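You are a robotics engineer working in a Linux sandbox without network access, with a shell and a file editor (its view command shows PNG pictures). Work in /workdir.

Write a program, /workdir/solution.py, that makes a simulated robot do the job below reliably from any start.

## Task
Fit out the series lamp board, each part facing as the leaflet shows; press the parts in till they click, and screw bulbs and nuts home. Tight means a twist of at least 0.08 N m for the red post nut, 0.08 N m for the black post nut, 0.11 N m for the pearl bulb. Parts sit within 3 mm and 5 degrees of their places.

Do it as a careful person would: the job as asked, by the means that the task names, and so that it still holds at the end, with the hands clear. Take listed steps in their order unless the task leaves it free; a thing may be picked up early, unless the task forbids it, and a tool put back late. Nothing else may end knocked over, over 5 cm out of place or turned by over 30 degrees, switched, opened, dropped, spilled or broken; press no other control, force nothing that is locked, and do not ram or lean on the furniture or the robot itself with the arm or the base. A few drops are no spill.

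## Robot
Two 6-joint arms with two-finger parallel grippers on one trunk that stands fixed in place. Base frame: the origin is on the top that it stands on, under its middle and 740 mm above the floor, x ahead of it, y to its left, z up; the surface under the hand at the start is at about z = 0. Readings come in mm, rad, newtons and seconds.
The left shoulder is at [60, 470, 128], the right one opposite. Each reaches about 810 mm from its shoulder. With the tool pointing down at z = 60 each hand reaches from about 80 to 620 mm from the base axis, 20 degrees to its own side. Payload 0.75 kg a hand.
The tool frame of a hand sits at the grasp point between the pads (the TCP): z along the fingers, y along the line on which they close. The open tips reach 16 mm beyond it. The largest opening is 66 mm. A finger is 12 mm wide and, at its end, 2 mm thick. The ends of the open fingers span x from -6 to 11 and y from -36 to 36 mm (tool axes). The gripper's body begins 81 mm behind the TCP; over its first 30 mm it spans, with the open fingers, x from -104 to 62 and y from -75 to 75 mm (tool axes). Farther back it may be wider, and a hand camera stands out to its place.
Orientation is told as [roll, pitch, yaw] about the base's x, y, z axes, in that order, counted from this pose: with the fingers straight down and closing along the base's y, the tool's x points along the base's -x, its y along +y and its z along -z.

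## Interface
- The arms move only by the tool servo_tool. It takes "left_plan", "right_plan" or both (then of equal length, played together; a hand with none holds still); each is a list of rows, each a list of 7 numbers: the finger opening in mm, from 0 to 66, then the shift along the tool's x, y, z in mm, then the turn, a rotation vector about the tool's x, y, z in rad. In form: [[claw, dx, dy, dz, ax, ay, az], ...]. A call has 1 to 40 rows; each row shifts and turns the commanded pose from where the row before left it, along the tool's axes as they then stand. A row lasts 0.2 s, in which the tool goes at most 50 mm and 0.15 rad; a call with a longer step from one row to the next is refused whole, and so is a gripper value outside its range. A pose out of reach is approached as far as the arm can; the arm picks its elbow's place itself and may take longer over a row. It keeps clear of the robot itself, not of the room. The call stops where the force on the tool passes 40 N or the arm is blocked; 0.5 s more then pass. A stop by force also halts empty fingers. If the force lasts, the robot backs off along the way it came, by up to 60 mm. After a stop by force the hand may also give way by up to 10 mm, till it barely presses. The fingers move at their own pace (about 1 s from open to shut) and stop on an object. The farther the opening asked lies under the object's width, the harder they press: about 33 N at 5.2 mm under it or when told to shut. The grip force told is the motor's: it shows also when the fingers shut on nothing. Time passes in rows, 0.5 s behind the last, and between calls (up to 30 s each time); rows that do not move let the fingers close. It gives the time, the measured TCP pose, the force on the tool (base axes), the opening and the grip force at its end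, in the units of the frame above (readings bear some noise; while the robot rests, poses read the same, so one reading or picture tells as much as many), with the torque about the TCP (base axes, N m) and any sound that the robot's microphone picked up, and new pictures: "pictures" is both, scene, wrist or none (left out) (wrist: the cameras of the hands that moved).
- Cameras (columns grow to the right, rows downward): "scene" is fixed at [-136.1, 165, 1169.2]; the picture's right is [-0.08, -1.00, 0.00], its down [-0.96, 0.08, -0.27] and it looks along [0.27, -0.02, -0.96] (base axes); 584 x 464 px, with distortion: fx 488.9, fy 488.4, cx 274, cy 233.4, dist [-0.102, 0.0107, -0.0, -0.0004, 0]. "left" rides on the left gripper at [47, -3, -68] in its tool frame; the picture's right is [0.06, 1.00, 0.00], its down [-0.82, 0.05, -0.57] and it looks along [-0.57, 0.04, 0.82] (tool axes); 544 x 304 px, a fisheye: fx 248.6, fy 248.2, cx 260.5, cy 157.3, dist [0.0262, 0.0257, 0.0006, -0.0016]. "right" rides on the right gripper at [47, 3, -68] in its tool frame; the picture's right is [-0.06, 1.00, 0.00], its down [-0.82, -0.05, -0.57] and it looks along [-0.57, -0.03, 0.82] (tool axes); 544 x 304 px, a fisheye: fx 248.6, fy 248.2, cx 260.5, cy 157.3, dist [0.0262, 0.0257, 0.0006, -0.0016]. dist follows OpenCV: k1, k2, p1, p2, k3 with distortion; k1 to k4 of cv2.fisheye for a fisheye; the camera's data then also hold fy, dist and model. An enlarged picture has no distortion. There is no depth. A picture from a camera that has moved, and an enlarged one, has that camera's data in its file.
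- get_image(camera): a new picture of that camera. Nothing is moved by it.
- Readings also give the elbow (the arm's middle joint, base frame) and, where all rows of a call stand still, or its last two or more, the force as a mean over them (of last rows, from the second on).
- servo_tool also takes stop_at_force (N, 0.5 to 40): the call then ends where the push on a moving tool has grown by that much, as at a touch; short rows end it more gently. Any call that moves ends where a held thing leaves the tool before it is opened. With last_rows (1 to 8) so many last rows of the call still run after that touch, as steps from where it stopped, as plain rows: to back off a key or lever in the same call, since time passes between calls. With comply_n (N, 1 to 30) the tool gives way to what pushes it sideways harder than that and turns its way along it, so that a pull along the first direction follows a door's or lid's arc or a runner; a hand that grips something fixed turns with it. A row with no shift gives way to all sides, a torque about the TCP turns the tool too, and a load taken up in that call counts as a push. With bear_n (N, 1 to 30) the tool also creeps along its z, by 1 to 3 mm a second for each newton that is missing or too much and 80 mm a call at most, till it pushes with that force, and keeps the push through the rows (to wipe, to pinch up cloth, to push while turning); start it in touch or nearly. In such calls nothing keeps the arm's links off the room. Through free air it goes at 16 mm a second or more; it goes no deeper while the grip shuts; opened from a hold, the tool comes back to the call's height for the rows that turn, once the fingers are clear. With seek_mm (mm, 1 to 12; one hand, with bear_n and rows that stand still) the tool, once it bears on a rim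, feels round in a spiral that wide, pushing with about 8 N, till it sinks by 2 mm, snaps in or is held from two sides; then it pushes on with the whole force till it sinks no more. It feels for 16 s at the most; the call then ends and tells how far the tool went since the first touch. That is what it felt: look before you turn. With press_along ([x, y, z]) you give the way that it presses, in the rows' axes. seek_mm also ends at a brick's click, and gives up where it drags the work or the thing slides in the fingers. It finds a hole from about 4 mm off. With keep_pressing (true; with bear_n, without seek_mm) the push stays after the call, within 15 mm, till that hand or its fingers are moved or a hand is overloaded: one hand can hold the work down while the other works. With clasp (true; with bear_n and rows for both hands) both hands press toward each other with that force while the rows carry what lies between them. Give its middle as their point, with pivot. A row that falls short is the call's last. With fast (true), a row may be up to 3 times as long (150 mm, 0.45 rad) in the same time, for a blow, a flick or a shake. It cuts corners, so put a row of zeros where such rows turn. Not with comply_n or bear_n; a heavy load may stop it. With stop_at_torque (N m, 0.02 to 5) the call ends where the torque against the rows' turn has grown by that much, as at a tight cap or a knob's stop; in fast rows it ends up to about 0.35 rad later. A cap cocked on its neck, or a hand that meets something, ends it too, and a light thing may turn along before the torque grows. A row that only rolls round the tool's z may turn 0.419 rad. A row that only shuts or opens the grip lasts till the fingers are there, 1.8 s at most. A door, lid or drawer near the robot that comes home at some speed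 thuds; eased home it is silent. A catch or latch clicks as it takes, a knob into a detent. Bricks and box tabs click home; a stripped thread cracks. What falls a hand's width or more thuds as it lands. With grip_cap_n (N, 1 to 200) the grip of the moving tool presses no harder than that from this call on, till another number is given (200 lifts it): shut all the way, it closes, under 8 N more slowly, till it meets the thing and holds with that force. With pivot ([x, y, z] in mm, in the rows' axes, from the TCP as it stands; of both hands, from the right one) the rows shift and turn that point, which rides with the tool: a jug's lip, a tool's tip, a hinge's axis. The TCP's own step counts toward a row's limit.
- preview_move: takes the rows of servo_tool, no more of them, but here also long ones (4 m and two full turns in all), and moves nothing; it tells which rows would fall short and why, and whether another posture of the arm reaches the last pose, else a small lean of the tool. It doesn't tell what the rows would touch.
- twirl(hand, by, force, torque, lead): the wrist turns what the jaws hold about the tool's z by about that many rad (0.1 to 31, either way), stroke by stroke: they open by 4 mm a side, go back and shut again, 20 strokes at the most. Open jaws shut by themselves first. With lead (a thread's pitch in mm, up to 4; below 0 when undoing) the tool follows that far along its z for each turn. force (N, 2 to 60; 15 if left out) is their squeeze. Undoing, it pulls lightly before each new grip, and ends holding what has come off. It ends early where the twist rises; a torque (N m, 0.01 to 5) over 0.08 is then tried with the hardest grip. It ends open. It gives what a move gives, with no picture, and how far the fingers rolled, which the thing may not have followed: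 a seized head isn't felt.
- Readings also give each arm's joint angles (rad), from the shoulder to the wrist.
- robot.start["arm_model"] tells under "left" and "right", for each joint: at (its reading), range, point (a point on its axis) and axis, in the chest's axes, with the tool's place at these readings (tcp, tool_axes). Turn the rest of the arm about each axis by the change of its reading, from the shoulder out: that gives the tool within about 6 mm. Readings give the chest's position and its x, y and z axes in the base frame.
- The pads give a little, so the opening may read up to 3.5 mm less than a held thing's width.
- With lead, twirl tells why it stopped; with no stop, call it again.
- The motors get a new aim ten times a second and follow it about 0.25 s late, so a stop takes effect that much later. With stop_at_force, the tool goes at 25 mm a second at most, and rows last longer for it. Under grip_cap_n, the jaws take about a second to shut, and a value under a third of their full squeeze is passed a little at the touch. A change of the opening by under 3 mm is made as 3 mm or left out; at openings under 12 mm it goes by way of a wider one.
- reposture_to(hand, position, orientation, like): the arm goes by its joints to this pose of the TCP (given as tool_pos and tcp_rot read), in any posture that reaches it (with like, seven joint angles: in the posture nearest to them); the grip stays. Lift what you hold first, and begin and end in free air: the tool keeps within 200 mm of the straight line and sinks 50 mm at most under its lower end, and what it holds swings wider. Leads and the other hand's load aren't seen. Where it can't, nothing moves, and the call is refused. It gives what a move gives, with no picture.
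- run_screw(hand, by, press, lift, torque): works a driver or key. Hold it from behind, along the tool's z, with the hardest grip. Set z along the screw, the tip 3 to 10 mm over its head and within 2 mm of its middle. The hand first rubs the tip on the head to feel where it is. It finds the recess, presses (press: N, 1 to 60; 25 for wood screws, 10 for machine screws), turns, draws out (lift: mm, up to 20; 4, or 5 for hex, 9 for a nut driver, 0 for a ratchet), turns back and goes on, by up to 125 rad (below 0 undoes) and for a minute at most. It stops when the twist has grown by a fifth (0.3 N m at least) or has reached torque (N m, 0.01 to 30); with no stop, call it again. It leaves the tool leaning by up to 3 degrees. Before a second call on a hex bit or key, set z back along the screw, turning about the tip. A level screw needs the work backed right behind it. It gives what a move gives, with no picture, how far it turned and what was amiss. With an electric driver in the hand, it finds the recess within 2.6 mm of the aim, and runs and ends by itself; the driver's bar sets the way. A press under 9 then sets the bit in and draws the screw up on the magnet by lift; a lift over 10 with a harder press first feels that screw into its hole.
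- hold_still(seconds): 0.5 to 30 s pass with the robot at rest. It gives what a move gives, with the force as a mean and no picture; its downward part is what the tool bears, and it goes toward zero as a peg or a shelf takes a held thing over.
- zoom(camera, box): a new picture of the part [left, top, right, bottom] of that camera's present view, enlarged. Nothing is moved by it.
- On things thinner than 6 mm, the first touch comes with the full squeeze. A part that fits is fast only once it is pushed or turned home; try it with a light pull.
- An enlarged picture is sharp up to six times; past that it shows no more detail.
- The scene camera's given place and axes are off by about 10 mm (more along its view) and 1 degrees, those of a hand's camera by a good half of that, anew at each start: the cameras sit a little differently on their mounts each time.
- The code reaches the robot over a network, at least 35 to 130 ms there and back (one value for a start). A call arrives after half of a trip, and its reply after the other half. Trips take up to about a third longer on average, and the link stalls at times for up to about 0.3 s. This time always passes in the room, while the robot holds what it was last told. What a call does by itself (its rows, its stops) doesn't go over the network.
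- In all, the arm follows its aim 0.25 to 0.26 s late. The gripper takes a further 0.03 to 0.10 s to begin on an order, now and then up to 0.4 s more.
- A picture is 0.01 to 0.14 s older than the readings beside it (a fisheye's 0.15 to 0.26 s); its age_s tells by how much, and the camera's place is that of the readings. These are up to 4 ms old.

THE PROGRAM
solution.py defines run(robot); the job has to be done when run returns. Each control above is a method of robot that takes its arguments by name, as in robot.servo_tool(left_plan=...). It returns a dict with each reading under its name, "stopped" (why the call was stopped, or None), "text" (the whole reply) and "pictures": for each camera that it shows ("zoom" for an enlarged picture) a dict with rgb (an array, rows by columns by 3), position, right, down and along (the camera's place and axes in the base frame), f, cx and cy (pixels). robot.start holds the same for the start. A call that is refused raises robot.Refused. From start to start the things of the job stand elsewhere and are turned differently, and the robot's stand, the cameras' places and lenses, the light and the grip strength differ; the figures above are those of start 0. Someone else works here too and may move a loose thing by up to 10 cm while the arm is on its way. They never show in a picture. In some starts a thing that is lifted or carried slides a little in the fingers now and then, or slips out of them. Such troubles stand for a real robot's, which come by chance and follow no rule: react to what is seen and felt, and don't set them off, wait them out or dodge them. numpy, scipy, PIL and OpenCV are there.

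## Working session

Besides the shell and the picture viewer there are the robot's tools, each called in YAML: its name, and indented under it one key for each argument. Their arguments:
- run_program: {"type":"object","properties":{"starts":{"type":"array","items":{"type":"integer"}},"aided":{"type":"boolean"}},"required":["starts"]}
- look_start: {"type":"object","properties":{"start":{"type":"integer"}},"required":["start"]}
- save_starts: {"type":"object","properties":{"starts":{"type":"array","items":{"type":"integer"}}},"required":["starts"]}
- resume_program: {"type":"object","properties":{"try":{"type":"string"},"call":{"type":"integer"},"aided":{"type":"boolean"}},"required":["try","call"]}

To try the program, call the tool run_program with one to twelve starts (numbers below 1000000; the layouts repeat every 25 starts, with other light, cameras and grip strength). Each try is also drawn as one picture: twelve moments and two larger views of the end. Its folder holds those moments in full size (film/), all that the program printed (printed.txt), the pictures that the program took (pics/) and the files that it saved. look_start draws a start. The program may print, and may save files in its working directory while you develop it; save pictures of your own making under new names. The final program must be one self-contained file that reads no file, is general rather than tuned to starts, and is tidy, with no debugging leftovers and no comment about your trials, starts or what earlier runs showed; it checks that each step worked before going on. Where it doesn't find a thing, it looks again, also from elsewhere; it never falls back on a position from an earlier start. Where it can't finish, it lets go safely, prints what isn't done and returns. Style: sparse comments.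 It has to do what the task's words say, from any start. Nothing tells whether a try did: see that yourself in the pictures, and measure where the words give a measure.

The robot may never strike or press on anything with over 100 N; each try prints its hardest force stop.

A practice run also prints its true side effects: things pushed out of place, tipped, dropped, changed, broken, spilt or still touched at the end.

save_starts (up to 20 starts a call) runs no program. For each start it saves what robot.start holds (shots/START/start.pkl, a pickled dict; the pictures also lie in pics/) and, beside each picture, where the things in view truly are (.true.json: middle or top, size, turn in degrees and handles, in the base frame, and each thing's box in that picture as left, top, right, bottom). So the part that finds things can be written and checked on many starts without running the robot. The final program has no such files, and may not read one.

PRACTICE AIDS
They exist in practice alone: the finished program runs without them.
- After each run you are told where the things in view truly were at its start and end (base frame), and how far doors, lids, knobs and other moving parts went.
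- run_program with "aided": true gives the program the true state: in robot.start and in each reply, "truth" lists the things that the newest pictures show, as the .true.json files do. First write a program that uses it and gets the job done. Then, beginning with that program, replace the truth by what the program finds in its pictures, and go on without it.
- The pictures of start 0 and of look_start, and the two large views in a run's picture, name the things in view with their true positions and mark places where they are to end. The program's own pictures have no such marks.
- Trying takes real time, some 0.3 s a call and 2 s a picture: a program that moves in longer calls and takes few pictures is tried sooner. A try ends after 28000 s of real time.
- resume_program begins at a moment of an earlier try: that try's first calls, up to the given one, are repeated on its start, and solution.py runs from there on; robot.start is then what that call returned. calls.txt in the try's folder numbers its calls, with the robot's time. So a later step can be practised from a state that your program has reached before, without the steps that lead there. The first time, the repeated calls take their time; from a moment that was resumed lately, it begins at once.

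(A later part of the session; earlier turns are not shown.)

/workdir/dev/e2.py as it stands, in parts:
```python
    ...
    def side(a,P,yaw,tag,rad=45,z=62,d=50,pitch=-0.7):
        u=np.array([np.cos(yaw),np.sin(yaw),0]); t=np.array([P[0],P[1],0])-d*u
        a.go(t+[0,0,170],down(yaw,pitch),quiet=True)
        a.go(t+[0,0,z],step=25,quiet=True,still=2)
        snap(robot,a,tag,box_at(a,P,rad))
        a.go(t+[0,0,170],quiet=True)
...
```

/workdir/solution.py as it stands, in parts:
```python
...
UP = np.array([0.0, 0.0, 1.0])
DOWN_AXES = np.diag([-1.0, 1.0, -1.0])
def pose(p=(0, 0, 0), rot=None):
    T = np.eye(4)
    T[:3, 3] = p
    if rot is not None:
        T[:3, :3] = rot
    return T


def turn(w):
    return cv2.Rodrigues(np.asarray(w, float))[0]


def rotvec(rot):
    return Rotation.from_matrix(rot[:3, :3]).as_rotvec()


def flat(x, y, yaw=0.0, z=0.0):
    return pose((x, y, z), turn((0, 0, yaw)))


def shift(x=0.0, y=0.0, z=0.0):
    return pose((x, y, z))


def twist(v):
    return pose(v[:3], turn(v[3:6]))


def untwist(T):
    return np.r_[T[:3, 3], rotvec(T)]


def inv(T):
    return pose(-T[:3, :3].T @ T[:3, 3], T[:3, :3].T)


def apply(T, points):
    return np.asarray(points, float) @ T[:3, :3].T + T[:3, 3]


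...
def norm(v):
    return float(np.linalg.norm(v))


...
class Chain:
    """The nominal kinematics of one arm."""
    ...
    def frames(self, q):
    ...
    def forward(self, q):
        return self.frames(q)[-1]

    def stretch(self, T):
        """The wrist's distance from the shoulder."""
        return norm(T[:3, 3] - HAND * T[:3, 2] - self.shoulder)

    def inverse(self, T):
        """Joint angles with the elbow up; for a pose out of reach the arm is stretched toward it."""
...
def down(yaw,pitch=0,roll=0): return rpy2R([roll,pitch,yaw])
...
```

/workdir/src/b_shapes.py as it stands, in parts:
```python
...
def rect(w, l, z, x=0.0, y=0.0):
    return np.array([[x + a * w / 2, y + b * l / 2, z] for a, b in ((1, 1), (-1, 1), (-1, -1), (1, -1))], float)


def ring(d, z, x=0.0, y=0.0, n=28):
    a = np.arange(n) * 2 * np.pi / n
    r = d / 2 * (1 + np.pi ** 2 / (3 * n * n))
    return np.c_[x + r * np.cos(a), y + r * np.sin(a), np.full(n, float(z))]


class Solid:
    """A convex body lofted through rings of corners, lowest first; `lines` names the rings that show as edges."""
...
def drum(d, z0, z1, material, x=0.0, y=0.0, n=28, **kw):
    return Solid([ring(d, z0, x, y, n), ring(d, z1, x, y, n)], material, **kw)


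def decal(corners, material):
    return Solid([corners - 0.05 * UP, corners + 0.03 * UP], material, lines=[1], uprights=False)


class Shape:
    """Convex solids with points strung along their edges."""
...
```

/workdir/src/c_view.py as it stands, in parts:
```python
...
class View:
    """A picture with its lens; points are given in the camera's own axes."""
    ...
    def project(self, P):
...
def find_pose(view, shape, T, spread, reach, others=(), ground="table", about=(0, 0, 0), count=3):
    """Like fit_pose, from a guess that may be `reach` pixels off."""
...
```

View /workdir/pics/m.png

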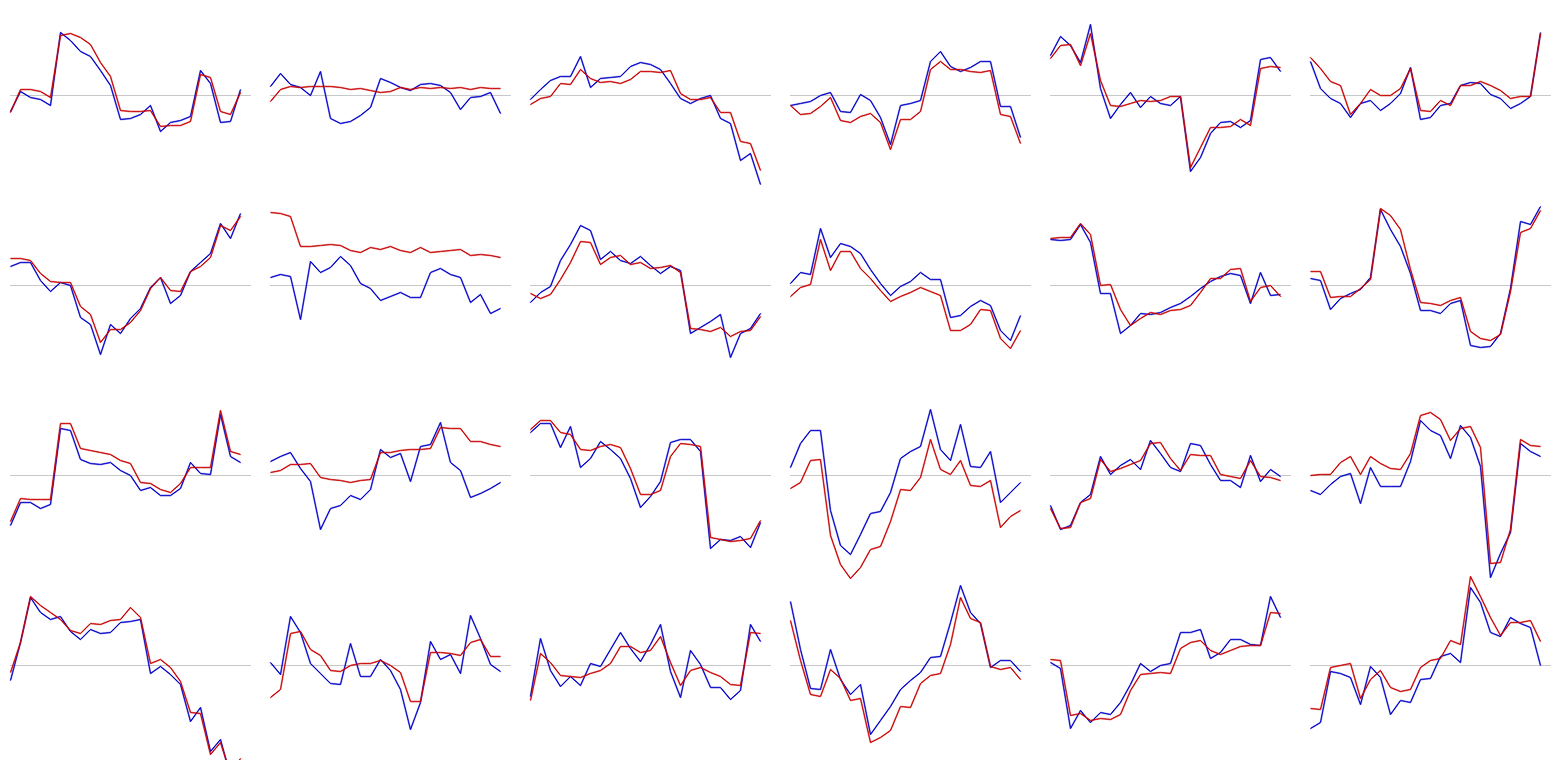

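```bash
cd /workdir
cat > src/d_models.py <<'E'
# ---------------------------------------------------------------- the board, its parts and the fingers

TOP = 48.0


def board_solids():
    S = [box(360, 200, 0, TOP, "wood", lines=[1], uprights=False), decal(rect(110.2, 40.2, TOP, 110, -62), "cream")]
    S += [decal(rect(19.6, 34.6, TOP, x, -62), "pit") for x in (-135, -107, -79, -51)]
    S += [decal(rect(41.6, 34.6, TOP, -12, -62), "pit"), decal(ring(42.5, TOP, 68, 63), "pit"),
          decal(rect(38.6, 38.6, TOP, 138, 63), "pit")]
    for x in (-140, -70, 0):
        S += [drum(52, TOP, 55.6, "cream", x, 63), drum(38, 55.6, 76, "cream", x, 63, lines=[1]),
              decal(ring(26.6, 76, x, 63), "well")]
    for x in (-135, -60):
        S += [box(53.7, 25.7, TOP, 59.7, "white", x, 4), decal(rect(34.6, 12.6, 59.7, x, 4), "pit")]
    S += [drum(5, TOP, 58, "steel", 20, 4, 12, lines=[], uprights=False)]
    S += [decal(ring(2.4, TOP, 20 + 19 * np.sin(a), 4 + 19 * np.cos(a), 10), "white") for a in 0.698 * np.arange(4)]
    for x, colour in ((85, "red"), (140, "black")):
        stud = [ring(d, z, x, 4, 12) for d, z in ((6, 53), (6, 63), (4, 65))]
        S += [drum(21, TOP, 53, colour, x, 4), Solid(stud, "brass", lines=[0, 2])]
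    return S


def module_solids(extra=0.0):
    body = [rect(22 + extra, 39.9, 12.5), rect(22 + extra, 39.9, 21.9), rect(19.5 + extra, 37.7, 24)]
    return [box(19 + extra, 34, 0, 11, "black", lines=[], uprights=False), box(26 + extra, 46, 11, 12.5, "white"),
            Solid(body, "white")]


def switch_solids():
    def sloped(corners):
        return corners + np.outer(26.05 + 0.113 * corners[:, 1], UP)

    return module_solids() + [Solid([rect(16, 31.4, 23), sloped(rect(16, 31.4, 0))], "white", lines=[1]),
                              Solid([sloped(rect(8, 3.7, z, 0, 11.65)) for z in (-0.1, 0.25)], "red", [1], False)]


def cover_solids():
    ends = [-92.0] + [x + s * 11.3 for x in (-67, -39, -11, 17) for s in (-1, 1)] + [33.7, 78.3, 92.0]
    S = [box(184, 8.7, 1.5, 9, "teal", 0, s * 24.65) for s in (1, -1)]
    S += [box(b - a, 40.6, 1.5, 9, "teal", (a + b) / 2) for a, b in zip(ends[::2], ends[1::2])]
    return S + [box(184, 4, 0, 1.5, "teal", 0, s * 27, lines=[0]) for s in (1, -1)]


def bulb_solids():
    globe = [ring(45 * np.cos(a), 52.5 + 22.5 * np.sin(a)) for a in np.radians(np.linspace(-42, 86, 11))]
    return [Solid([ring(23, 0), ring(26, 3), ring(26, 20)], "steel", lines=[0, 1]),
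            Solid([ring(26, 20), ring(31.5, 38)], "white", lines=[0]), Solid(globe, "white", lines=range(1, 11))]


def nut_solids(colour):
    return [drum(16.6, 0, 17, colour), decal(ring(6.3, 17, n=16), "bore")]


def finger_solids(opening):
    sections = ((35.8, 17.3, -30, -0.7, 13.25), (10, 1.55, 16, 3, 0.68))
    return [Solid([rect(w, l, z, x, s * (opening / 2 + y)) for w, l, z, x, y in sections], "finger", lines=[1])
            for s in (1, -1)]


BOARD = Shape(board_solids(), 2.0)
SHAPES = {name: Shape(solids, spacing) for name, solids, spacing in (
    ("switch", switch_solids(), 0.8),
    ("pilot", module_solids() + [box(16.8, 32.8, 24, 25.3, "red")], 0.8),
    ("socket", module_solids(22) + [decal(ring(d, 24, x, y, 16), "bore")
                                    for d, x, y in ((7.1, 0, 10.5), (5.4, 9.5, -9), (5.4, -9.5, -9))], 0.8),
    ("cover", cover_solids(), 1.5),
    ("voltmeter", [drum(42, 0, 11, "black", lines=[], uprights=False),
                   Solid([ring(50.4, 11), ring(50.4, 23.7), ring(48.3, 25)], "black"),
                   decal(ring(43.8, 25, n=40), "cream"), box(26, 7.8, 25, 25.8, "black", 0, -11.8)], 0.8),
    ("ammeter", [box(38, 38, 0, 11, "black", lines=[], uprights=False), box(47.6, 47.6, 11, 25, "black"),
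                 decal(rect(43.5, 43.5, 25), "cream"), box(26, 7.8, 25, 25.8, "black", 0, -11.8)], 0.8),
    ("fuse", [box(34, 12, 0, 10, "brass", lines=[], uprights=False), box(45.6, 17.6, 10, 14.8, "white"),
              box(35.4, 13.5, 14.8, 28.8, "white")], 0.8),
    ("knob", [Solid([ring(26, 0), ring(26, 11.4), ring(23.2, 18)], "black"),
              decal(rect(2.3, 9.5, 18, 0, 6.8), "white")], 0.5),
    ("red nut", nut_solids("red"), 0.4),
    ("black nut", nut_solids("black"), 0.4),
    ("bulb", bulb_solids(), 0.8),
)}


E
cat > src/f_calib.py <<'E'
def gravity_torques(frames):
    """Rough torques of the arm's weight about its second to fifth joints (N m)."""
    masses = ((1, (30, 0, 150), 1.0), (2, (0, 0, 150), 0.8), (4, (0, 0, 80), 0.8))
    torques = []
    for j, axis in ((1, 1), (2, 1), (3, 2), (4, 1)):
        lever = sum(m * (apply(frames[k], c) - frames[j][:3, 3]) for k, c, m in masses if k >= min(j, 4))
        torques.append(0.00981 * (lever[0] * frames[j][1, axis] - lever[1] * frames[j][0, axis]))
    return np.array(torques)


class Calibration:
    """Where a hand and its camera truly are for a reading, learnt from sightings of the board and the fingers."""

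    # joint offsets, camera mount, arm base, sag of four joints
    PRIOR = np.array([0.01, 0.03, 0.03, 0.04, 0.04, 0.04] + [5.0] * 3 + [0.008] * 3 + [3.0] * 3 + [0.005] * 3 + [0.002] * 4)

    def __init__(self, chain, mount):
        self.chain, self.told_mount = chain, mount
        self.x = np.zeros(len(self.PRIOR))
        self.sightings = []

    def mount(self, x=None):
        x = self.x if x is None else x
        return pose(self.told_mount[:3, 3] + x[6:9], turn(x[9:12]) @ self.told_mount[:3, :3])

    def tool(self, q, x=None):
        x = self.x if x is None else x
        bent = q + x[:6]
        bent[1:5] += x[18:] * gravity_torques(self.chain.frames(q))
        S = pose(self.chain.shoulder)
        return S @ twist(x[12:18]) @ inv(S) @ self.chain.forward(bent)

    def reading(self, T):
        """The pose to be read when the tool truly stands at T."""
        R = T
        for _ in range(4):
            q = self.chain.inverse(R)
            R = T @ inv(self.tool(q)) @ self.chain.forward(q)
        return R

    def add(self, q, frame, fit, about, floor):
        """Notes a fitted thing that stands at `frame` in the room, or in the tool's axes if q is None."""
        C = pose(about)
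        seen, known = fit.T @ C, inv(frame @ C)
        cov = np.linalg.inv(fit.info + np.diag([1e-4] * 3 + [1.0] * 3)) + np.diag(np.square(floor))
        white = np.linalg.cholesky(np.linalg.inv(cov)).T

        def error(x):
            camera = self.mount(x) if q is None else self.tool(q, x) @ self.mount(x)
            return white @ untwist(known @ camera @ seen)

        self.sightings.append([error, None])
        self.solve(len(self.sightings) < 10)

    def solve(self, afresh):
        for _ in range(3 if afresh else 1):
            H, b = np.eye(len(self.x)), -self.x / self.PRIOR
            for s in self.sightings:
                e = s[0](self.x)
                if afresh or s[1] is None:
                    s[1] = np.stack([s[0](self.x + 0.01 * d) - e for d in np.diag(self.PRIOR)], 1) * 100
                w = 1.0 if afresh else min(1.0, 4 / max(norm(e), 1e-6))
                H, b = H + w * s[1].T @ s[1], b - w * s[1].T @ e
            self.x = self.x + self.PRIOR * np.linalg.solve(H, b)


E
cat > src/g_arm.py <<'E'
# ---------------------------------------------------------------- moving an arm

def upright(p, yaw):
    """The tool pointing down at p; at yaw 0 its camera is on the robot's side."""
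    return pose(p, turn((0, 0, yaw)) @ DOWN_AXES)


def between(A, B, t):
    return pose(A[:3, 3] + t * (B[:3, 3] - A[:3, 3]), A[:3, :3] @ turn(t * rotvec(inv(A) @ B)))


class Arm:
    """Poses given to an arm are true ones. It keeps track of how far each joint trails its command by friction."""

    def __init__(self, robot, side):
        self.robot, self.side, self.chain = robot, side, Chain(side)
        self.take(robot.start)
        self.lens = View(robot.start["pictures"][side])
        self.calibration = Calibration(self.chain, inv(self.read) @ self.lens.told)
        self.claw = 66.0
        self.slack = np.zeros(6)

    def take(self, reply):
        self.reply = reply
        rot = Rotation.from_euler("xyz", reply[self.side + "_tcp_rot"]).as_matrix() @ DOWN_AXES
        self.read = pose(reply[self.side + "_tool_pos"], rot)
        self.q = self.chain.inverse(self.read)
        self.opening = reply[self.side + "_opening"]
        self.force = np.array(reply[self.side + "_force"], float)

    @property
    def tool(self):
        return self.calibration.tool(self.q)

    @property
    def camera(self):
        return self.tool @ self.calibration.mount()

    def joints(self, T):
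        return self.chain.inverse(self.calibration.reading(T))

    def band(self, q):
        """How far each joint trails a command that moves on."""
        load = abs(gravity_torques(self.chain.frames(q))[0])
        return np.array([0.003, 0.004 + 0.0017 * load, 0.006, 0.0028, 0.003, 0.003])

    def rows(self, commands):
        """The rows that lead through the commanded joint angles."""
        at, rows = self.chain.forward(self.q + self.slack), []
        for q in commands:
            goal = self.chain.forward(q)
            step = untwist(inv(at) @ goal)
            n = int(max(norm(step[:3]) / 48, norm(step[3:]) / 0.145)) + 1
            way = [between(at, goal, i / n) for i in range(n + 1)]
            rows += [[self.claw] + untwist(inv(a) @ b).tolist() for a, b in zip(way, way[1:])]
            at = goal
        return rows

    def call(self, rows, **options):
        self.take(self.robot.servo_tool(**{self.side + "_plan": rows}, **options))
        return self.reply

    def command(self, commands, rest=1, **options):
        rows = self.rows(commands) + [[self.claw, 0, 0, 0, 0, 0, 0]] * rest
        for i in range(0, len(rows), 40):
            if self.call(rows[i:i + 40], **options)["stopped"]:
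                self.slack = np.zeros(6)
                return False
        self.slack = commands[-1] - self.q
        return True

    def follow(self, way, rest=1, **options):
        """Goes through the joint angles in `way`, taking up each joint's slack where it turns round."""
        at, slack, commands = self.q, self.slack, []
        for q in way:
            lead = np.clip((q - at) / 0.0015, -1, 1)
            slack = slack + np.abs(lead) * (np.sign(lead) * self.band(q) - slack)
            commands.append(q + slack)
            at = q
        done = self.command(commands, rest, **options)
        self.slack = np.clip(self.slack, -self.band(self.q), self.band(self.q))
        return done

    def line(self, T, step=30.0):
        start = self.tool
        d = untwist(inv(start) @ T)
        n = int(max(norm(d[:3]) / step, norm(d[3:]) / 0.12)) + 1
        return [self.joints(between(start, T, (i + 1) / n)) for i in range(n)]

    def move(self, T, step=30.0, **options):
        return self.follow(self.line(T, step), **options)

    def settle(self, T, tolerance=0.3, tries=5, point=(0, 0, 0), height=1.0):
        """Brings the tool to T, each joint arriving from the side that it comes from on the way down."""
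        goal = self.joints(T)
        sense = np.where(self.joints(shift(z=-5) @ T) - goal < 0, -1.0, 1.0)
        sense[[0, 3, 5]] = 1
        band = self.band(goal)
        edge, loaded, back = sense * band, np.zeros(6, bool), 2.4 * band + 0.002
        fine = np.array([0.0003, 0.0005, 0.0005, 0.0007, 0.0007, 0.002])
        for _ in range(tries):
            before = self.q
            need = goal - before
            keep = loaded & (np.abs(need) < fine)
            final = np.where(keep, before + self.slack, goal + edge)
            swing = ~keep & (~loaded | (need * sense < 0))
            first = np.where(swing, final - sense * back, before + self.slack)
            lead = [first, first] if swing.any() else []
            if not self.command(lead + [(first + final) / 2, final], rest=2):
                break
            stuck = loaded & swing & (np.abs(self.q - before) < 0.3 * np.abs(need))
            back = np.where(stuck, back * 1.4, back)
            edge = np.where(stuck | keep, edge, self.slack)
            loaded[:] = True
            miss = apply(self.tool, point) - apply(T, point)
            if norm(miss[:2]) < tolerance and abs(miss[2]) < height and norm(rotvec(inv(T) @ self.tool)) < 0.006:
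                break
        self.slack = np.clip(self.slack - edge + sense * band, -band, band)
        return norm((apply(self.tool, point) - apply(T, point))[:2])

    def grip(self, opening, rest=1, **options):
        self.claw = float(np.clip(opening, 0, 66))
        return self.call([[self.claw, 0, 0, 0, 0, 0, 0]] * rest, **options)

    def look(self, points=None, margin=6):
        """A picture from the hand's camera, enlarged round the given points of the room."""
        if points is None:
            reply = self.robot.get_image(camera=self.side)
        else:
            uv = self.lens.project(apply(inv(self.camera), points))
            lo, hi = np.maximum(uv.min(0) - margin, 0), np.minimum(uv.max(0) + margin, self.lens.size)
            half = float(np.clip((hi - lo).max() / 2, 45, 150))
            middle = np.clip((lo + hi) / 2, half, self.lens.size - half)
            reply = self.robot.zoom(camera=self.side, box=[int(v) for v in np.r_[middle - half, middle + half]])
        view = View(next(iter(reply["pictures"].values())))
        q = self.chain.inverse(view.told @ inv(self.calibration.told_mount))
        self.q, self.slack = q, self.slack + self.q - q
        return view

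    def fingers(self):
        return Shape(finger_solids(self.opening), 0.7), inv(self.calibration.mount())


E
cat > dev/hooks.py <<'E'
import pickle as _pk, time as _tm
LOG=[]; _OUT=[]; _T0=_tm.time()
def dbg(*a):
    with np.printoptions(suppress=True,precision=2,linewidth=200): _OUT.append(' '.join(f'{v:.2f}' if isinstance(v,float) else str(v) for v in a))
def deg(v): return np.asarray(v)*[1,1,1,57.3,57.3,57.3]
_vi=View.__init__
def _vi2(self,pic): _vi(self,pic); self.pic=pic
View.__init__=_vi2
def keep(tag,view,**kw): LOG.append(dict(tag=tag,pic=view.pic,**kw)); return len(LOG)-1
def dump():
    _pk.dump(LOG,open('log.pkl','wb')); open('dbg.txt','w').write('\n'.join(_OUT)+'\n'); print('real',round(_tm.time()-_T0))
E
cat > dev/e5.py <<'E'
def calib(a,B):
    for _ in range(2):
        v=a.look(apply(a.tool,[[0,-45,0],[0,45,0]])); sh,T=a.fingers()
        f=find_pose(v,sh,T,np.array([4,4,4,.005,.005,.005]),50,about=(3,0,16)); dbg('fingers',f.score,deg(untwist(inv(T)@f.T)))
        a.calibration.add(None,np.eye(4),f,(3,0,16),[.3,.15,.3,.01,.005,.005]); break
    s=a.chain.sign
    for k,(p,yaw) in enumerate([((270,60-s*90,170),0),((200,60-s*40,120),s*2.2),((330,60-s*40,130),-s*1.0),((250,60+s*30,140),s*1.0),((300,60-s*120,120),s*2.6)]):
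        T=upright(p,yaw)
        if k: a.follow([a.q+(a.joints(T)-a.q)*t for t in np.linspace(0,1,14)[1:]],rest=3)
        else: a.move(T,rest=3)
        v=a.look(); about=apply(inv(B)@a.tool,[0,0,0])*[1,1,0]+[0,0,TOP]; T=inv(a.camera)@B
        f=find_pose(v,BOARD,T,np.array([20,20,15,.05,.05,.05]),50,[a.fingers()],about=about)
        dbg('board',f.score,deg(untwist(inv(pose(about))@inv(T)@f.T@pose(about))))
        a.calibration.add(a.q,B,f,about,[.25,.25,.25,.0015,.0015,.0015])
    dbg(a.calibration.x/a.calibration.PRIOR)
def run(robot):
    try:
        rng=np.random.default_rng(1); B=flat(271,71,-np.pi/2); A=[Arm(robot,'left'),Arm(robot,'right')]
        for a in A:
            s=a.chain.sign
            a.move(upright((270,-s*200,220),0))
            calib(a,B)
            a.follow([a.q+(a.joints(upright((270,-s*100,160),0))-a.q)*t for t in np.linspace(0,1,14)[1:]],rest=1)
            for P in ([300,-150*s,120],[330,-10*s,120],[250,-400*s,130],[380,-20*s,110]):
                T=upright(P,0); a.move(shift(z=40)@T); a.move(T); dbg('arrive',a.chain.stretch(a.read),(a.tool-T)[:3,3])
                for k in range(4):
                    T=shift(*rng.normal(size=2)*1.5)@T; t0=a.reply['clock']; a.settle(T,0.2,6); e=(a.tool-T)[:3,3]; t1=a.reply['clock']
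                    v=a.look(); e1=(a.tool-T)[:3,3]
                    a.move(shift(z=-8)@T,step=4); dbg('  settle',t1-t0,e,e1,'down',(a.tool-T)[:3,3]); a.move(T)
            a.move(upright([250,-450*s,200],0))
    finally: dump()
E
cat > mk.sh <<'E'
#!/bin/bash
cat src/[a-y]_*.py dev/hooks.py "$@" > solution.py; python3 -m py_compile solution.py && wc -l solution.py
E
chmod +x mk.sh; ./mk.sh dev/e5.py
```

```text
760 solution.py
```

run_program:
  starts: [3]

```text
start 3: the program ran to its end; ended at 517 s after 321 calls; force stops 0; side effects: none; picture: runs/008_start3/film.png
truly, at the start (base frame, mm): series lamp board middle [271.0, 71.0, 38.0], turned -90.0 degrees; switch module middle [333.0, 572.0, 14.0], turned 132.0 degrees; switch module middle [363.0, 322.0, 14.0], turned -17.0 degrees; switch module middle [118.0, 73.0, 14.0], turned -119.0 degrees; pilot lamp module middle [249.0, 500.0, 13.0], turned 6.0 degrees; three-pin module middle [288.0, 365.0, 12.0], turned -55.0 degrees; cover plate middle [431.0, 474.0, 5.0], turned 8.0 degrees; round voltmeter middle [81.0, -292.0, 13.0], turned 9.0 degrees; square ammeter middle [183.0, -248.0, 13.0], turned -120.0 degrees; fuse carrier middle [17.0, 245.0, 15.0], turned 122.0 degrees; fuse carrier middle [143.0, 339.0, 15.0], turned 130.0 degrees; pointer knob middle [269.0, -243.0, 9.0], turned 79.0 degrees; red post nut middle [416.0, -1.0, 9.0], turned 154.0 degrees; black post nut middle [107.0, -29.0, 9.0], turned -150.0 degrees; pearl bulb middle [429.0, 73.0, 38.0], turned -121.0 degrees; pearl bulb middle [202.0, -152.0, 38.0], turned -105.0 degrees
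truly, at the end (base frame, mm): series lamp board middle [271.0, 71.0, 38.0], turned -90.0 degrees; switch module middle [363.0, 322.0, 14.0], turned -17.0 degrees; switch module middle [118.0, 73.0, 14.0], turned -119.0 degrees; pilot lamp module middle [249.0, 500.0, 13.0], turned 6.0 degrees; three-pin module middle [288.0, 365.0, 12.0], turned -55.0 degrees; cover plate middle [431.0, 474.0, 5.0], turned 8.0 degrees; round voltmeter middle [81.0, -292.0, 13.0], turned 9.0 degrees; square ammeter middle [183.0, -248.0, 13.0], turned -120.0 degrees; fuse carrier middle [17.0, 245.0, 15.0], turned 122.0 degrees; fuse carrier middle [143.0, 339.0, 15.0], turned 130.0 degrees; pointer knob middle [269.0, -243.0, 9.0], turned 79.0 degrees; red post nut middle [416.0, -1.0, 9.0], turned 154.0 degrees; black post nut middle [107.0, -29.0, 9.0], turned -150.0 degrees; pearl bulb middle [429.0, 73.0, 38.0], turned -121.0 degrees; pearl bulb middle [202.0, -152.0, 38.0], turned -105.0 degrees; pearl bulb middle [156.0, -337.0, 38.0], turned 171.0 degrees
real 467
```

```bash
cd /workdir && cat runs/008*/dbg.txt
```

```text
fingers 0.90 [ 1.47 -3.03 -2.43  0.16  0.21  0.29]
board 0.82 [-1.23  1.73 -1.2   0.05  0.52  2.1 ]
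board 0.82 [-1.46 -1.93 -0.29  0.06  0.1   0.03]
board 0.82 [-0.41  0.41  1.15 -0.27 -0.16  0.02]
board 0.82 [-0.16 -0.1  -0.07 -0.09  0.24  0.01]
board 0.66 [ 0.47 -0.63 -0.06  0.2  -0.3  -0.03]
[-0.48 -0.22 -0.13  0.01  0.05 -1.06 -0.15  0.6   0.5  -0.14 -0.27 -0.42 -0.91 -0.64 -0.6  -0.46  0.98  0.24  0.05  0.12  0.    0.  ]
arrive 443.77 [0.59 0.05 3.5 ]
  settle 10.90 [ 0.06  0.46 -2.12] [ 0.38  0.31 -1.76] down [ 0.17 -0.27 -5.52]
  settle 10.90 [-0.32  0.44  0.4 ] [-0.11  0.48  0.53] down [-0.02  0.08 -6.81]
  settle 10.90 [ 0.12 -0.02 -0.81] [ 0.16  0.21 -0.82] down [-0.78 -0.19 -6.91]
  settle 10.90 [ 0.61  0.7  -0.52] [ 0.6   0.73 -0.5 ] down [ 0.12  0.05 -5.72]
arrive 567.80 [-0.66 -0.47 -6.44]
  settle 11.00 [-0.09 -1.72  3.77] [ 0.21 -1.8   3.49] down [-0.4  -1.12 -6.83]
  settle 11.00 [-0.15 -0.38 -0.34] [ 0.05 -0.06  0.04] down [-0.55 -0.72 -4.94]
  settle 11.00 [-0.54 -0.14 -0.24] [-0.35 -0.3  -0.39] down [-0.34 -0.79 -5.64]
  settle 10.80 [-1.53  0.63 -2.35] [-0.84  0.58 -2.08] down [ 0.07  0.09 -7.05]
arrive 286.64 [-1.37  1.37  2.76]
  settle 5.40 [ 0.    0.09 -0.94] [-0.03  0.04 -1.23] down [ 0.43 -0.04 -7.24]
  settle 10.90 [ 0.17 -0.33 -0.24] [ 0.46 -0.52 -0.39] down [-0.39 -0.38 -8.04]
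  settle 10.90 [ 0.76 -0.51  0.37] [ 0.87 -0.46  0.26] down [ 0.5  -0.45 -6.94]
  settle 7.30 [ 0.12 -0.11 -0.54] [ 0.31 -0.07 -0.31] down [ 1.24 -0.43 -5.74]
arrive 581.98 [  0.84   0.99 -21.14]
  settle 10.80 [-0.45 -0.53  0.51] [-0.34 -0.37  0.39] down [-0.85 -0.89 -4.98]
  settle 10.60 [ 0.41 -0.2  -0.09] [ 0.71 -0.62 -0.05] down [-0.49  0.15 -4.59]
  settle 11.20 [0.58 0.68 0.2 ] [0.68 0.95 0.07] down [-0.41 -0.19 -6.79]
  settle 11.00 [-0.68 -0.44 -0.58] [-0.42 -0.35 -0.52] down [-0.89  0.01 -6.19]
fingers 0.81 [ 2.25  2.17 -5.34 -0.08  0.02 -0.06]
board 0.69 [ 9.64  7.88 -3.79  1.56 -3.11  1.58]
board 0.59 [-2.03 -0.63  0.08  0.17 -0.28 -0.22]
board 0.73 [-1.6   0.82  2.49 -0.03  0.12  0.2 ]
board 0.67 [ 1.79  0.09 -0.92  0.09  0.2   0.33]
board 0.48 [-0.12 -1.56 -0.36 -0.1  -0.2  -0.11]
[-0.26 -0.74  0.53  1.01 -1.04  0.56 -0.38 -0.44  1.05 -0.22  0.15  0.12  0.09 -1.41  0.44  0.2   1.42 -0.13  0.27  0.32 -0.06  0.01]
arrive 448.58 [ 0.3  -0.85  5.82]
  settle 10.90 [ 0.34 -0.69 -0.61] [-0.03 -0.29 -0.59] down [ 0.68 -0.11 -6.28]
  settle 10.80 [0.54 0.81 1.73] [0.47 0.95 1.58] down [ 0.03  0.43 -8.07]
  settle 10.40 [-1.   -0.7   0.45] [-1.24 -0.3   0.2 ] down [-0.24  0.68 -7.63]
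  settle 10.90 [1.14 0.12 0.24] [0.74 0.26 0.18] down [ 0.03  0.51 -5.81]
arrive 572.48 [ 0.29  0.79 -8.89]
  settle 10.90 [-0.32 -0.69 -3.35] [-0.45 -0.65 -3.53] down [-0.22  1.01 -4.14]
  settle 10.60 [ 0.2  -0.71  0.76] [-0.34 -0.65  0.77] down [ 0.55  0.41 -7.92]
  settle 10.90 [-1.37 -0.04 -1.7 ] [-1.3   0.36 -1.85] down [ 1.43 -0.53 -3.94]
  settle 10.90 [-0.2   0.8   2.21] [-0.13  1.09  2.16] down [ 1.35 -0.58 -8.32]
arrive 289.13 [-1.26 -0.93  0.18]
  settle 10.90 [0.11 0.52 0.47] [-0.12  0.73  0.47] down [ 0.04 -0.93 -8.19]
  settle 9.10 [-0.02  0.15  0.25] [-0.37  0.19  0.31] down [ 0.41 -0.91 -7.17]
  settle 11.10 [-0.06  0.19 -0.82] [-0.27  0.31 -1.02] down [-0.45 -0.75 -7.48]
  settle 10.40 [ 1.2   0.78 -0.08] [ 0.86  1.   -0.23] down [-0.38 -0.95 -7.47]
arrive 585.46 [  0.27  -0.71 -14.84]
  settle 10.90 [ 0.59 -1.03 -2.46] [ 0.86 -0.81 -2.2 ] down [ 0.52 -0.04 -8.14]
  settle 11.00 [-1.21  0.28 -0.36] [-1.28  0.4  -0.22] down [ 1.9  -0.8  -4.11]
  settle 1.80 [ 0.15  0.1  -0.86] [ 0.13  0.73 -0.72] down [-0.03  0.18 -6.42]
  settle 11.10 [-0.35 -1.07 -3.74] [-0.73 -1.01 -3.93] down [ 1.12  0.8  -5.1 ]
```

```bash
cd /workdir && cat > dev/e6.py <<'E'
def run(robot):
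    try:
        a=Arm(robot,'left'); b=Arm(robot,'right'); b.move(upright((250,-450,220),0))
        a.move(upright((330,30,200),0)); a.move(upright((330,30,140),0))
        q0=a.q.copy(); p0=a.read[:3,3].copy()
        for k in range(8):
            a.take(robot.hold_still(seconds=0.5)); dbg('hold',(a.q-q0)*1000,a.read[:3,3]-p0,(np.delete(a.reply['left_joint angles'],2)-q0)*1000)
        for k in range(3):
            v=a.look(); dbg('look',(a.q-q0)*1000,a.chain.forward(a.q)[:3,3]-p0)
        c=a.q+a.slack; s=np.array([1,1,1,1,-1,1.])
        def to(q,rest=1):
            nonlocal c
            rows=[[66.]+untwist(inv(a.chain.forward(c))@a.chain.forward(q)).tolist()]+[[66,0,0,0,0,0,0]]*rest; a.call(rows); c=q
        to(c+s*0.01)
        for k in range(14):
            to(c+s*0.001); dbg('step',(a.q-q0)*1000,(c-a.q)*1000)
        base=c.copy()
        for k in range(6):
            to(base-s*[.012,.04,.02,.012,.012,.012]); q1=a.q; to(base-s*0.004,0); to(base,2); dbg('again',(a.q-q0)*1000,'back',(q1-q0)*1000)
    finally: dump()
E
./mk.sh dev/e6.py
```

```text
749 solution.py
```

run_program:
  starts: [3,4]

```text
start 3: the program ran to its end; ended at 49 s after 47 calls; force stops 0; side effects: none; picture: runs/009_start3/film.png
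truly, at the start (base frame, mm): series lamp board middle [271.0, 71.0, 38.0], turned -90.0 degrees; switch module middle [333.0, 572.0, 14.0], turned 132.0 degrees; switch module middle [363.0, 322.0, 14.0], turned -17.0 degrees; switch module middle [118.0, 73.0, 14.0], turned -119.0 degrees; pilot lamp module middle [249.0, 500.0, 13.0], turned 6.0 degrees; three-pin module middle [288.0, 365.0, 12.0], turned -55.0 degrees; cover plate middle [431.0, 474.0, 5.0], turned 8.0 degrees; round voltmeter middle [81.0, -292.0, 13.0], turned 9.0 degrees; square ammeter middle [183.0, -248.0, 13.0], turned -120.0 degrees; fuse carrier middle [17.0, 245.0, 15.0], turned 122.0 degrees; fuse carrier middle [143.0, 339.0, 15.0], turned 130.0 degrees; pointer knob middle [269.0, -243.0, 9.0], turned 79.0 degrees; red post nut middle [416.0, -1.0, 9.0], turned 154.0 degrees; black post nut middle [107.0, -29.0, 9.0], turned -150.0 degrees; pearl bulb middle [429.0, 73.0, 38.0], turned -121.0 degrees; pearl bulb middle [202.0, -152.0, 38.0], turned -105.0 degrees
truly, at the end (base frame, mm): series lamp board middle [271.0, 71.0, 38.0], turned -90.0 degrees; switch module middle [333.0, 572.0, 14.0], turned 132.0 degrees; switch module middle [363.0, 322.0, 14.0], turned -17.0 degrees; switch module middle [118.0, 73.0, 14.0], turned -119.0 degrees; pilot lamp module middle [249.0, 500.0, 13.0], turned 6.0 degrees; three-pin module middle [288.0, 365.0, 12.0], turned -55.0 degrees; cover plate middle [431.0, 474.0, 5.0], turned 8.0 degrees; round voltmeter middle [81.0, -292.0, 13.0], turned 9.0 degrees; square ammeter middle [183.0, -248.0, 13.0], turned -120.0 degrees; fuse carrier middle [17.0, 245.0, 15.0], turned 122.0 degrees; fuse carrier middle [143.0, 339.0, 15.0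], turned 130.0 degrees; pointer knob middle [269.0, -243.0, 9.0], turned 79.0 degrees; red post nut middle [416.0, -1.0, 9.0], turned 154.0 degrees; black post nut middle [107.0, -29.0, 9.0], turned -150.0 degrees; pearl bulb middle [429.0, 73.0, 38.0], turned -121.0 degrees; pearl bulb middle [202.0, -152.0, 38.0], turned -105.0 degrees
real 47

start 4: the program ran to its end; ended at 46 s after 47 calls; force stops 0; side effects: none; picture: runs/009_start4/film.png
truly, at the start (base frame, mm): series lamp board middle [325.0, -60.0, 38.0], turned -90.0 degrees; switch module middle [474.0, 112.0, 14.0], turned 169.0 degrees; switch module middle [168.0, -4.0, 14.0], turned 164.0 degrees; switch module middle [137.0, 126.0, 14.0], turned -115.0 degrees; pilot lamp module middle [189.0, 279.0, 13.0], turned -131.0 degrees; three-pin module middle [24.0, 301.0, 12.0], turned -105.0 degrees; cover plate middle [453.0, 244.0, 5.0], turned 156.0 degrees; round voltmeter middle [379.0, -581.0, 13.0], turned -46.0 degrees; square ammeter middle [485.0, -144.0, 13.0], turned -83.0 degrees; fuse carrier middle [77.0, 95.0, 15.0], turned 104.0 degrees; fuse carrier middle [115.0, 230.0, 15.0], turned 73.0 degrees; pointer knob middle [227.0, -313.0, 9.0], turned 166.0 degrees; red post nut middle [220.0, -528.0, 9.0], turned -61.0 degrees; black post nut middle [282.0, -288.0, 9.0], turned -163.0 degrees; pearl bulb middle [261.0, -399.0, 38.0], turned 53.0 degrees; pearl bulb middle [527.0, -419.0, 38.0], turned -34.0 degrees
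truly, at the end (base frame, mm): series lamp board middle [325.0, -60.0, 38.0], turned -90.0 degrees; switch module middle [474.0, 112.0, 14.0], turned 169.0 degrees; switch module middle [168.0, -4.0, 14.0], turned 164.0 degrees; switch module middle [137.0, 126.0, 14.0], turned -115.0 degrees; pilot lamp module middle [189.0, 279.0, 13.0], turned -131.0 degrees; three-pin module middle [24.0, 301.0, 12.0], turned -105.0 degrees; cover plate middle [453.0, 244.0, 5.0], turned 156.0 degrees; round voltmeter middle [379.0, -581.0, 13.0], turned -46.0 degrees; square ammeter middle [485.0, -144.0, 13.0], turned -83.0 degrees; fuse carrier middle [77.0, 95.0, 15.0], turned 104.0 degrees; fuse carrier middle [115.0, 230.0, 15.0], turned 73.0 degrees; pointer knob middle [227.0, -313.0, 9.0], turned 166.0 degrees; red post nut middle [220.0, -528.0, 9.0], turned -61.0 degrees; black post nut middle [282.0, -288.0, 9.0], turned -163.0 degrees; pearl bulb middle [261.0, -399.0, 38.0], turned 53.0 degrees; pearl bulb middle [527.0, -419.0, 38.0], turned -34.0 degrees
real 42
```

```bash
cd /workdir; cat runs/009*/dbg.txt; tail -20 runs/010*/dbg.txt
```

```text
hold [-0.1  -0.41  0.37 -0.    0.03 -0.1 ] [0.  0.1 0.1] [-0.24  1.03 -0.24  2.9   0.31 -2.26]
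hold [-0.14 -1.44  1.84 -0.   -0.4  -0.13] [-0.1  0.3  0.2] [-0.24  0.03 -0.24  2.9   0.31 -2.26]
hold [-0.62 -3.44  4.61  1.   -2.89 -1.62] [-0.1  0.4  0.4] [-0.24  0.03  1.76  2.9  -1.69 -2.26]
hold [-1.25 -4.16  5.2   0.99 -2.76 -2.25] [0.1 0.7 0.6] [-2.24  0.03  1.76  2.9  -1.69 -2.26]
hold [-1.25 -4.17  4.89  0.99 -2.44 -2.25] [0.1 0.7 0.7] [-2.24 -1.97  1.76  2.9  -1.69 -2.26]
hold [-1.35 -4.59  4.95  0.98 -2.08 -2.36] [0.1 0.8 0.9] [-2.24 -1.97  3.76  2.9  -1.69 -2.26]
hold [-1.45 -5.01  5.01  0.98 -1.72 -2.46] [0.1 0.9 1.1] [-2.24 -1.97  3.76  2.9  -1.69 -2.26]
hold [-1.82 -5.58  5.3   2.01 -3.16 -2.83] [0.2 0.7 1.3] [-2.24 -3.97  3.76  2.9  -1.69 -2.26]
look [-2.11 -4.6   2.07  1.41  0.01 -2.15] [0.45 0.81 1.76]
look [-2.11 -4.61  2.09  1.41  0.01 -2.1 ] [0.45 0.81 1.76]
look [-2.11 -4.63  2.13  1.41 -0.06 -2.13] [0.46 0.8  1.76]
step [  4.13  -7.11  22.3   13.49 -19.98   4.76] [ 2.05 -5.21  0.    2.32  2.83  0.41]
step [  6.97  -7.45  22.55  13.54 -19.92   7.6 ] [ 0.21 -3.87  0.75  3.27  1.76 -1.43]
step [  7.41  -7.38  24.76  14.55 -23.91   6.99] [ 0.77 -2.94 -0.46  3.26  4.75  0.18]
step [  7.24  -7.21  23.81  16.8  -22.98   7.74] [ 1.95 -2.11  1.5   2.01  2.82  0.43]
step [  9.55  -7.86  24.27  16.84 -22.81  10.05] [ 0.64 -0.46  2.04  2.97  1.65 -0.88]
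step [ 10.71  -6.84  22.5   16.84 -22.06  10.22] [ 0.48 -0.48  4.81  3.97 -0.09 -0.05]
step [ 13.16  -8.62  26.22  15.16 -25.05  12.71] [-0.97  2.3   2.08  6.66  1.9  -1.54]
step [ 13.22  -6.64  22.54  22.7  -22.37  11.53] [-0.04  1.32  6.77  0.11 -1.79  0.64]
step [ 13.39  -6.87  22.94  22.7  -22.54  11.69] [ 0.8   2.55  7.37  1.11 -2.62  1.48]
step [ 13.22  -6.62  22.86  23.56 -22.2   11.5 ] [ 1.96  3.3   8.45  1.25 -3.96  2.67]
step [ 13.43  -8.39  27.23  23.72 -27.04  11.65] [ 2.76  6.07  5.08  2.09 -0.12  3.52]
step [ 15.14  -8.35  31.86  23.6  -29.51  13.29] [2.04 7.03 1.44 3.21 1.35 2.88]
step [ 18.61  -7.68  33.7   23.66 -32.08  16.7 ] [-0.42  7.36  0.6   4.15  2.92  0.47]
step [ 18.11  -9.6   37.39  25.9  -33.72  17.08] [ 1.07 10.27 -2.08  2.91  3.56  1.09]
again [ 16.38 -13.96  29.24  27.36 -23.75  14.56] back [  8.82 -18.8   24.47  21.71 -24.24   7.34]
again [ 17.1  -16.39  34.37  26.07 -34.15  14.26] back [ 12.03 -16.01  16.93  17.26 -19.85   9.72]
again [ 18.53 -17.8   36.86  27.67 -32.01  15.62] back [  8.23 -21.05  29.35  22.22 -27.71   5.68]
again [ 18.58 -20.18  26.91  26.86 -28.25  15.93] back [  9.36 -18.58  21.75  22.22 -22.6    6.89]
again [ 17.85 -20.89  34.81  26.87 -35.38  13.05] back [ 12.31 -21.09  26.05  17.77 -24.74   9.94]
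again [ 15.83 -21.66  38.18  30.31 -35.91  10.87] back [ 13.54 -20.61  26.54  16.55 -27.58   9.18]
hold [-0.38 -3.16  6.12 -0.66 -5.71 -0.34] [ 0.2  0.3 -0.2] [-0.32 -0.12  4.67  1.51 -4.13 -1.33]
hold [-0.58 -3.94  7.15 -0.66 -5.96 -0.54] [ 0.2  0.5 -0.1] [-0.32 -2.12  4.67  1.51 -4.13 -1.33]
hold [-1.11 -4.31  6.44 -0.67 -4.89 -1.07] [0.4 0.7 0.3] [-2.32 -2.12  4.67  1.51 -5.13 -1.33]
hold [-1.22 -4.72  6.49 -0.65 -4.52  0.82] [0.4 0.8 0.5] [-2.32 -2.12  6.67  1.51 -5.13 -1.33]
hold [-1.58 -5.28  6.8  -0.65 -4.27  0.46] [0.5 1.  0.7] [-2.32 -4.12  6.67  1.51 -5.13 -1.33]
hold [-1.42 -5.49  7.82 -0.65 -5.08  0.62] [0.4 1.  0.5] [-2.32 -4.12  6.67  1.51 -5.13 -1.33]
hold [-1.52 -5.91  7.88 -0.65 -4.72  0.52] [0.4 1.1 0.7] [-2.32 -4.12  6.67 -0.49 -5.13 -1.33]
hold [-2.19 -7.64  9.87  0.39 -6.68 -0.18] [0.5 1.2 1. ] [-2.32 -6.12  7.67 -0.49 -5.13 -1.33]
look [-2.19 -8.63  9.56 -0.04 -5.9  -1.21] [0.53 1.33 1.6 ]
look [-2.2  -8.65  9.6  -0.02 -5.96 -1.22] [0.53 1.32 1.6 ]
look [-2.2  -8.66  9.62 -0.02 -5.97 -1.17] [0.53 1.33 1.6 ]
step [  2.7   -8.38  19.49  11.09 -19.61   4.3 ] [ 3.9  -5.96  7.37  2.97  4.93  6.58]
step [  4.92  -9.46  20.36  11.1  -19.42   6.52] [ 2.68 -3.88  7.5   3.96  3.74  5.36]
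step [  6.28  -7.55  19.73  11.11 -20.71   7.86] [ 2.32 -4.79  9.14  4.96  4.03  5.01]
step [  8.1  -10.1   23.81  11.29 -24.48   9.66] [ 1.5  -1.24  6.06  5.78  6.8   4.22]
step [  8.6  -10.78  25.04  17.13 -25.03   9.91] [2.01 0.44 5.83 0.94 6.35 4.97]
step [ 10.09 -10.29  23.52  17.13 -24.03  11.42] [1.52 0.95 8.35 1.94 4.34 4.46]
step [ 11.05 -10.1   22.52  17.13 -23.23  12.39] [ 1.55  1.76 10.35  2.94  2.55  4.49]
step [ 12.27  -9.73  21.55  17.13 -22.65  13.62] [ 1.33  2.39 12.32  3.93  0.97  4.25]
step [ 13.93  -9.39  21.29  17.64 -23.63  15.25] [ 0.67  3.05 13.57  4.42  0.94  3.62]
step [ 15.75  -9.21  22.32  17.64 -24.86  17.06] [-0.15  3.87 13.55  5.42  1.18  2.82]
step [ 15.91  -9.41  23.01  17.84 -21.75  17.22] [ 0.69  5.07 13.85  6.23 -2.93  3.66]
step [ 17.7  -10.31  24.56  17.85 -22.45  20.  ] [-0.1   6.97 13.3   7.21 -3.23  1.88]
step [ 19.   -10.51  24.92  18.72 -22.12  21.25] [-0.4   8.17 13.94  7.35 -4.56  1.62]
step [ 20.12 -10.46  25.17  18.72 -22.44  22.38] [-0.52  9.12 14.69  8.34 -5.24  1.5 ]
again [ 17.79 -13.85  25.37  20.18 -27.64  21.  ] back [ 11.61 -15.04  10.02  13.67 -13.68  13.27]
again [ 19.91 -18.68  35.42  25.14 -33.53  24.81] back [ 16.94 -19.84  16.6   11.39 -15.7   20.63]
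again [ 22.08 -19.63  26.34  19.67 -30.17  28.35] back [ 13.82 -19.42  23.55  13.13 -22.05  19.39]
again [ 20.42 -22.37  34.11  24.91 -32.11  24.43] back [ 17.01 -22.92  23.89  12.13 -17.11  14.65]
again [ 20.15 -20.16  26.92  21.29 -26.95  26.39] back [ 13.31 -22.72  20.6   13.59 -22.49  18.88]
again [ 13.42 -20.98  24.73  24.29 -26.63  14.6 ] back [ 10.35 -22.19   5.41  15.76 -11.14  10.04]tail: cannot open 'runs/010*/dbg.txt' for reading: No such file or directory
```

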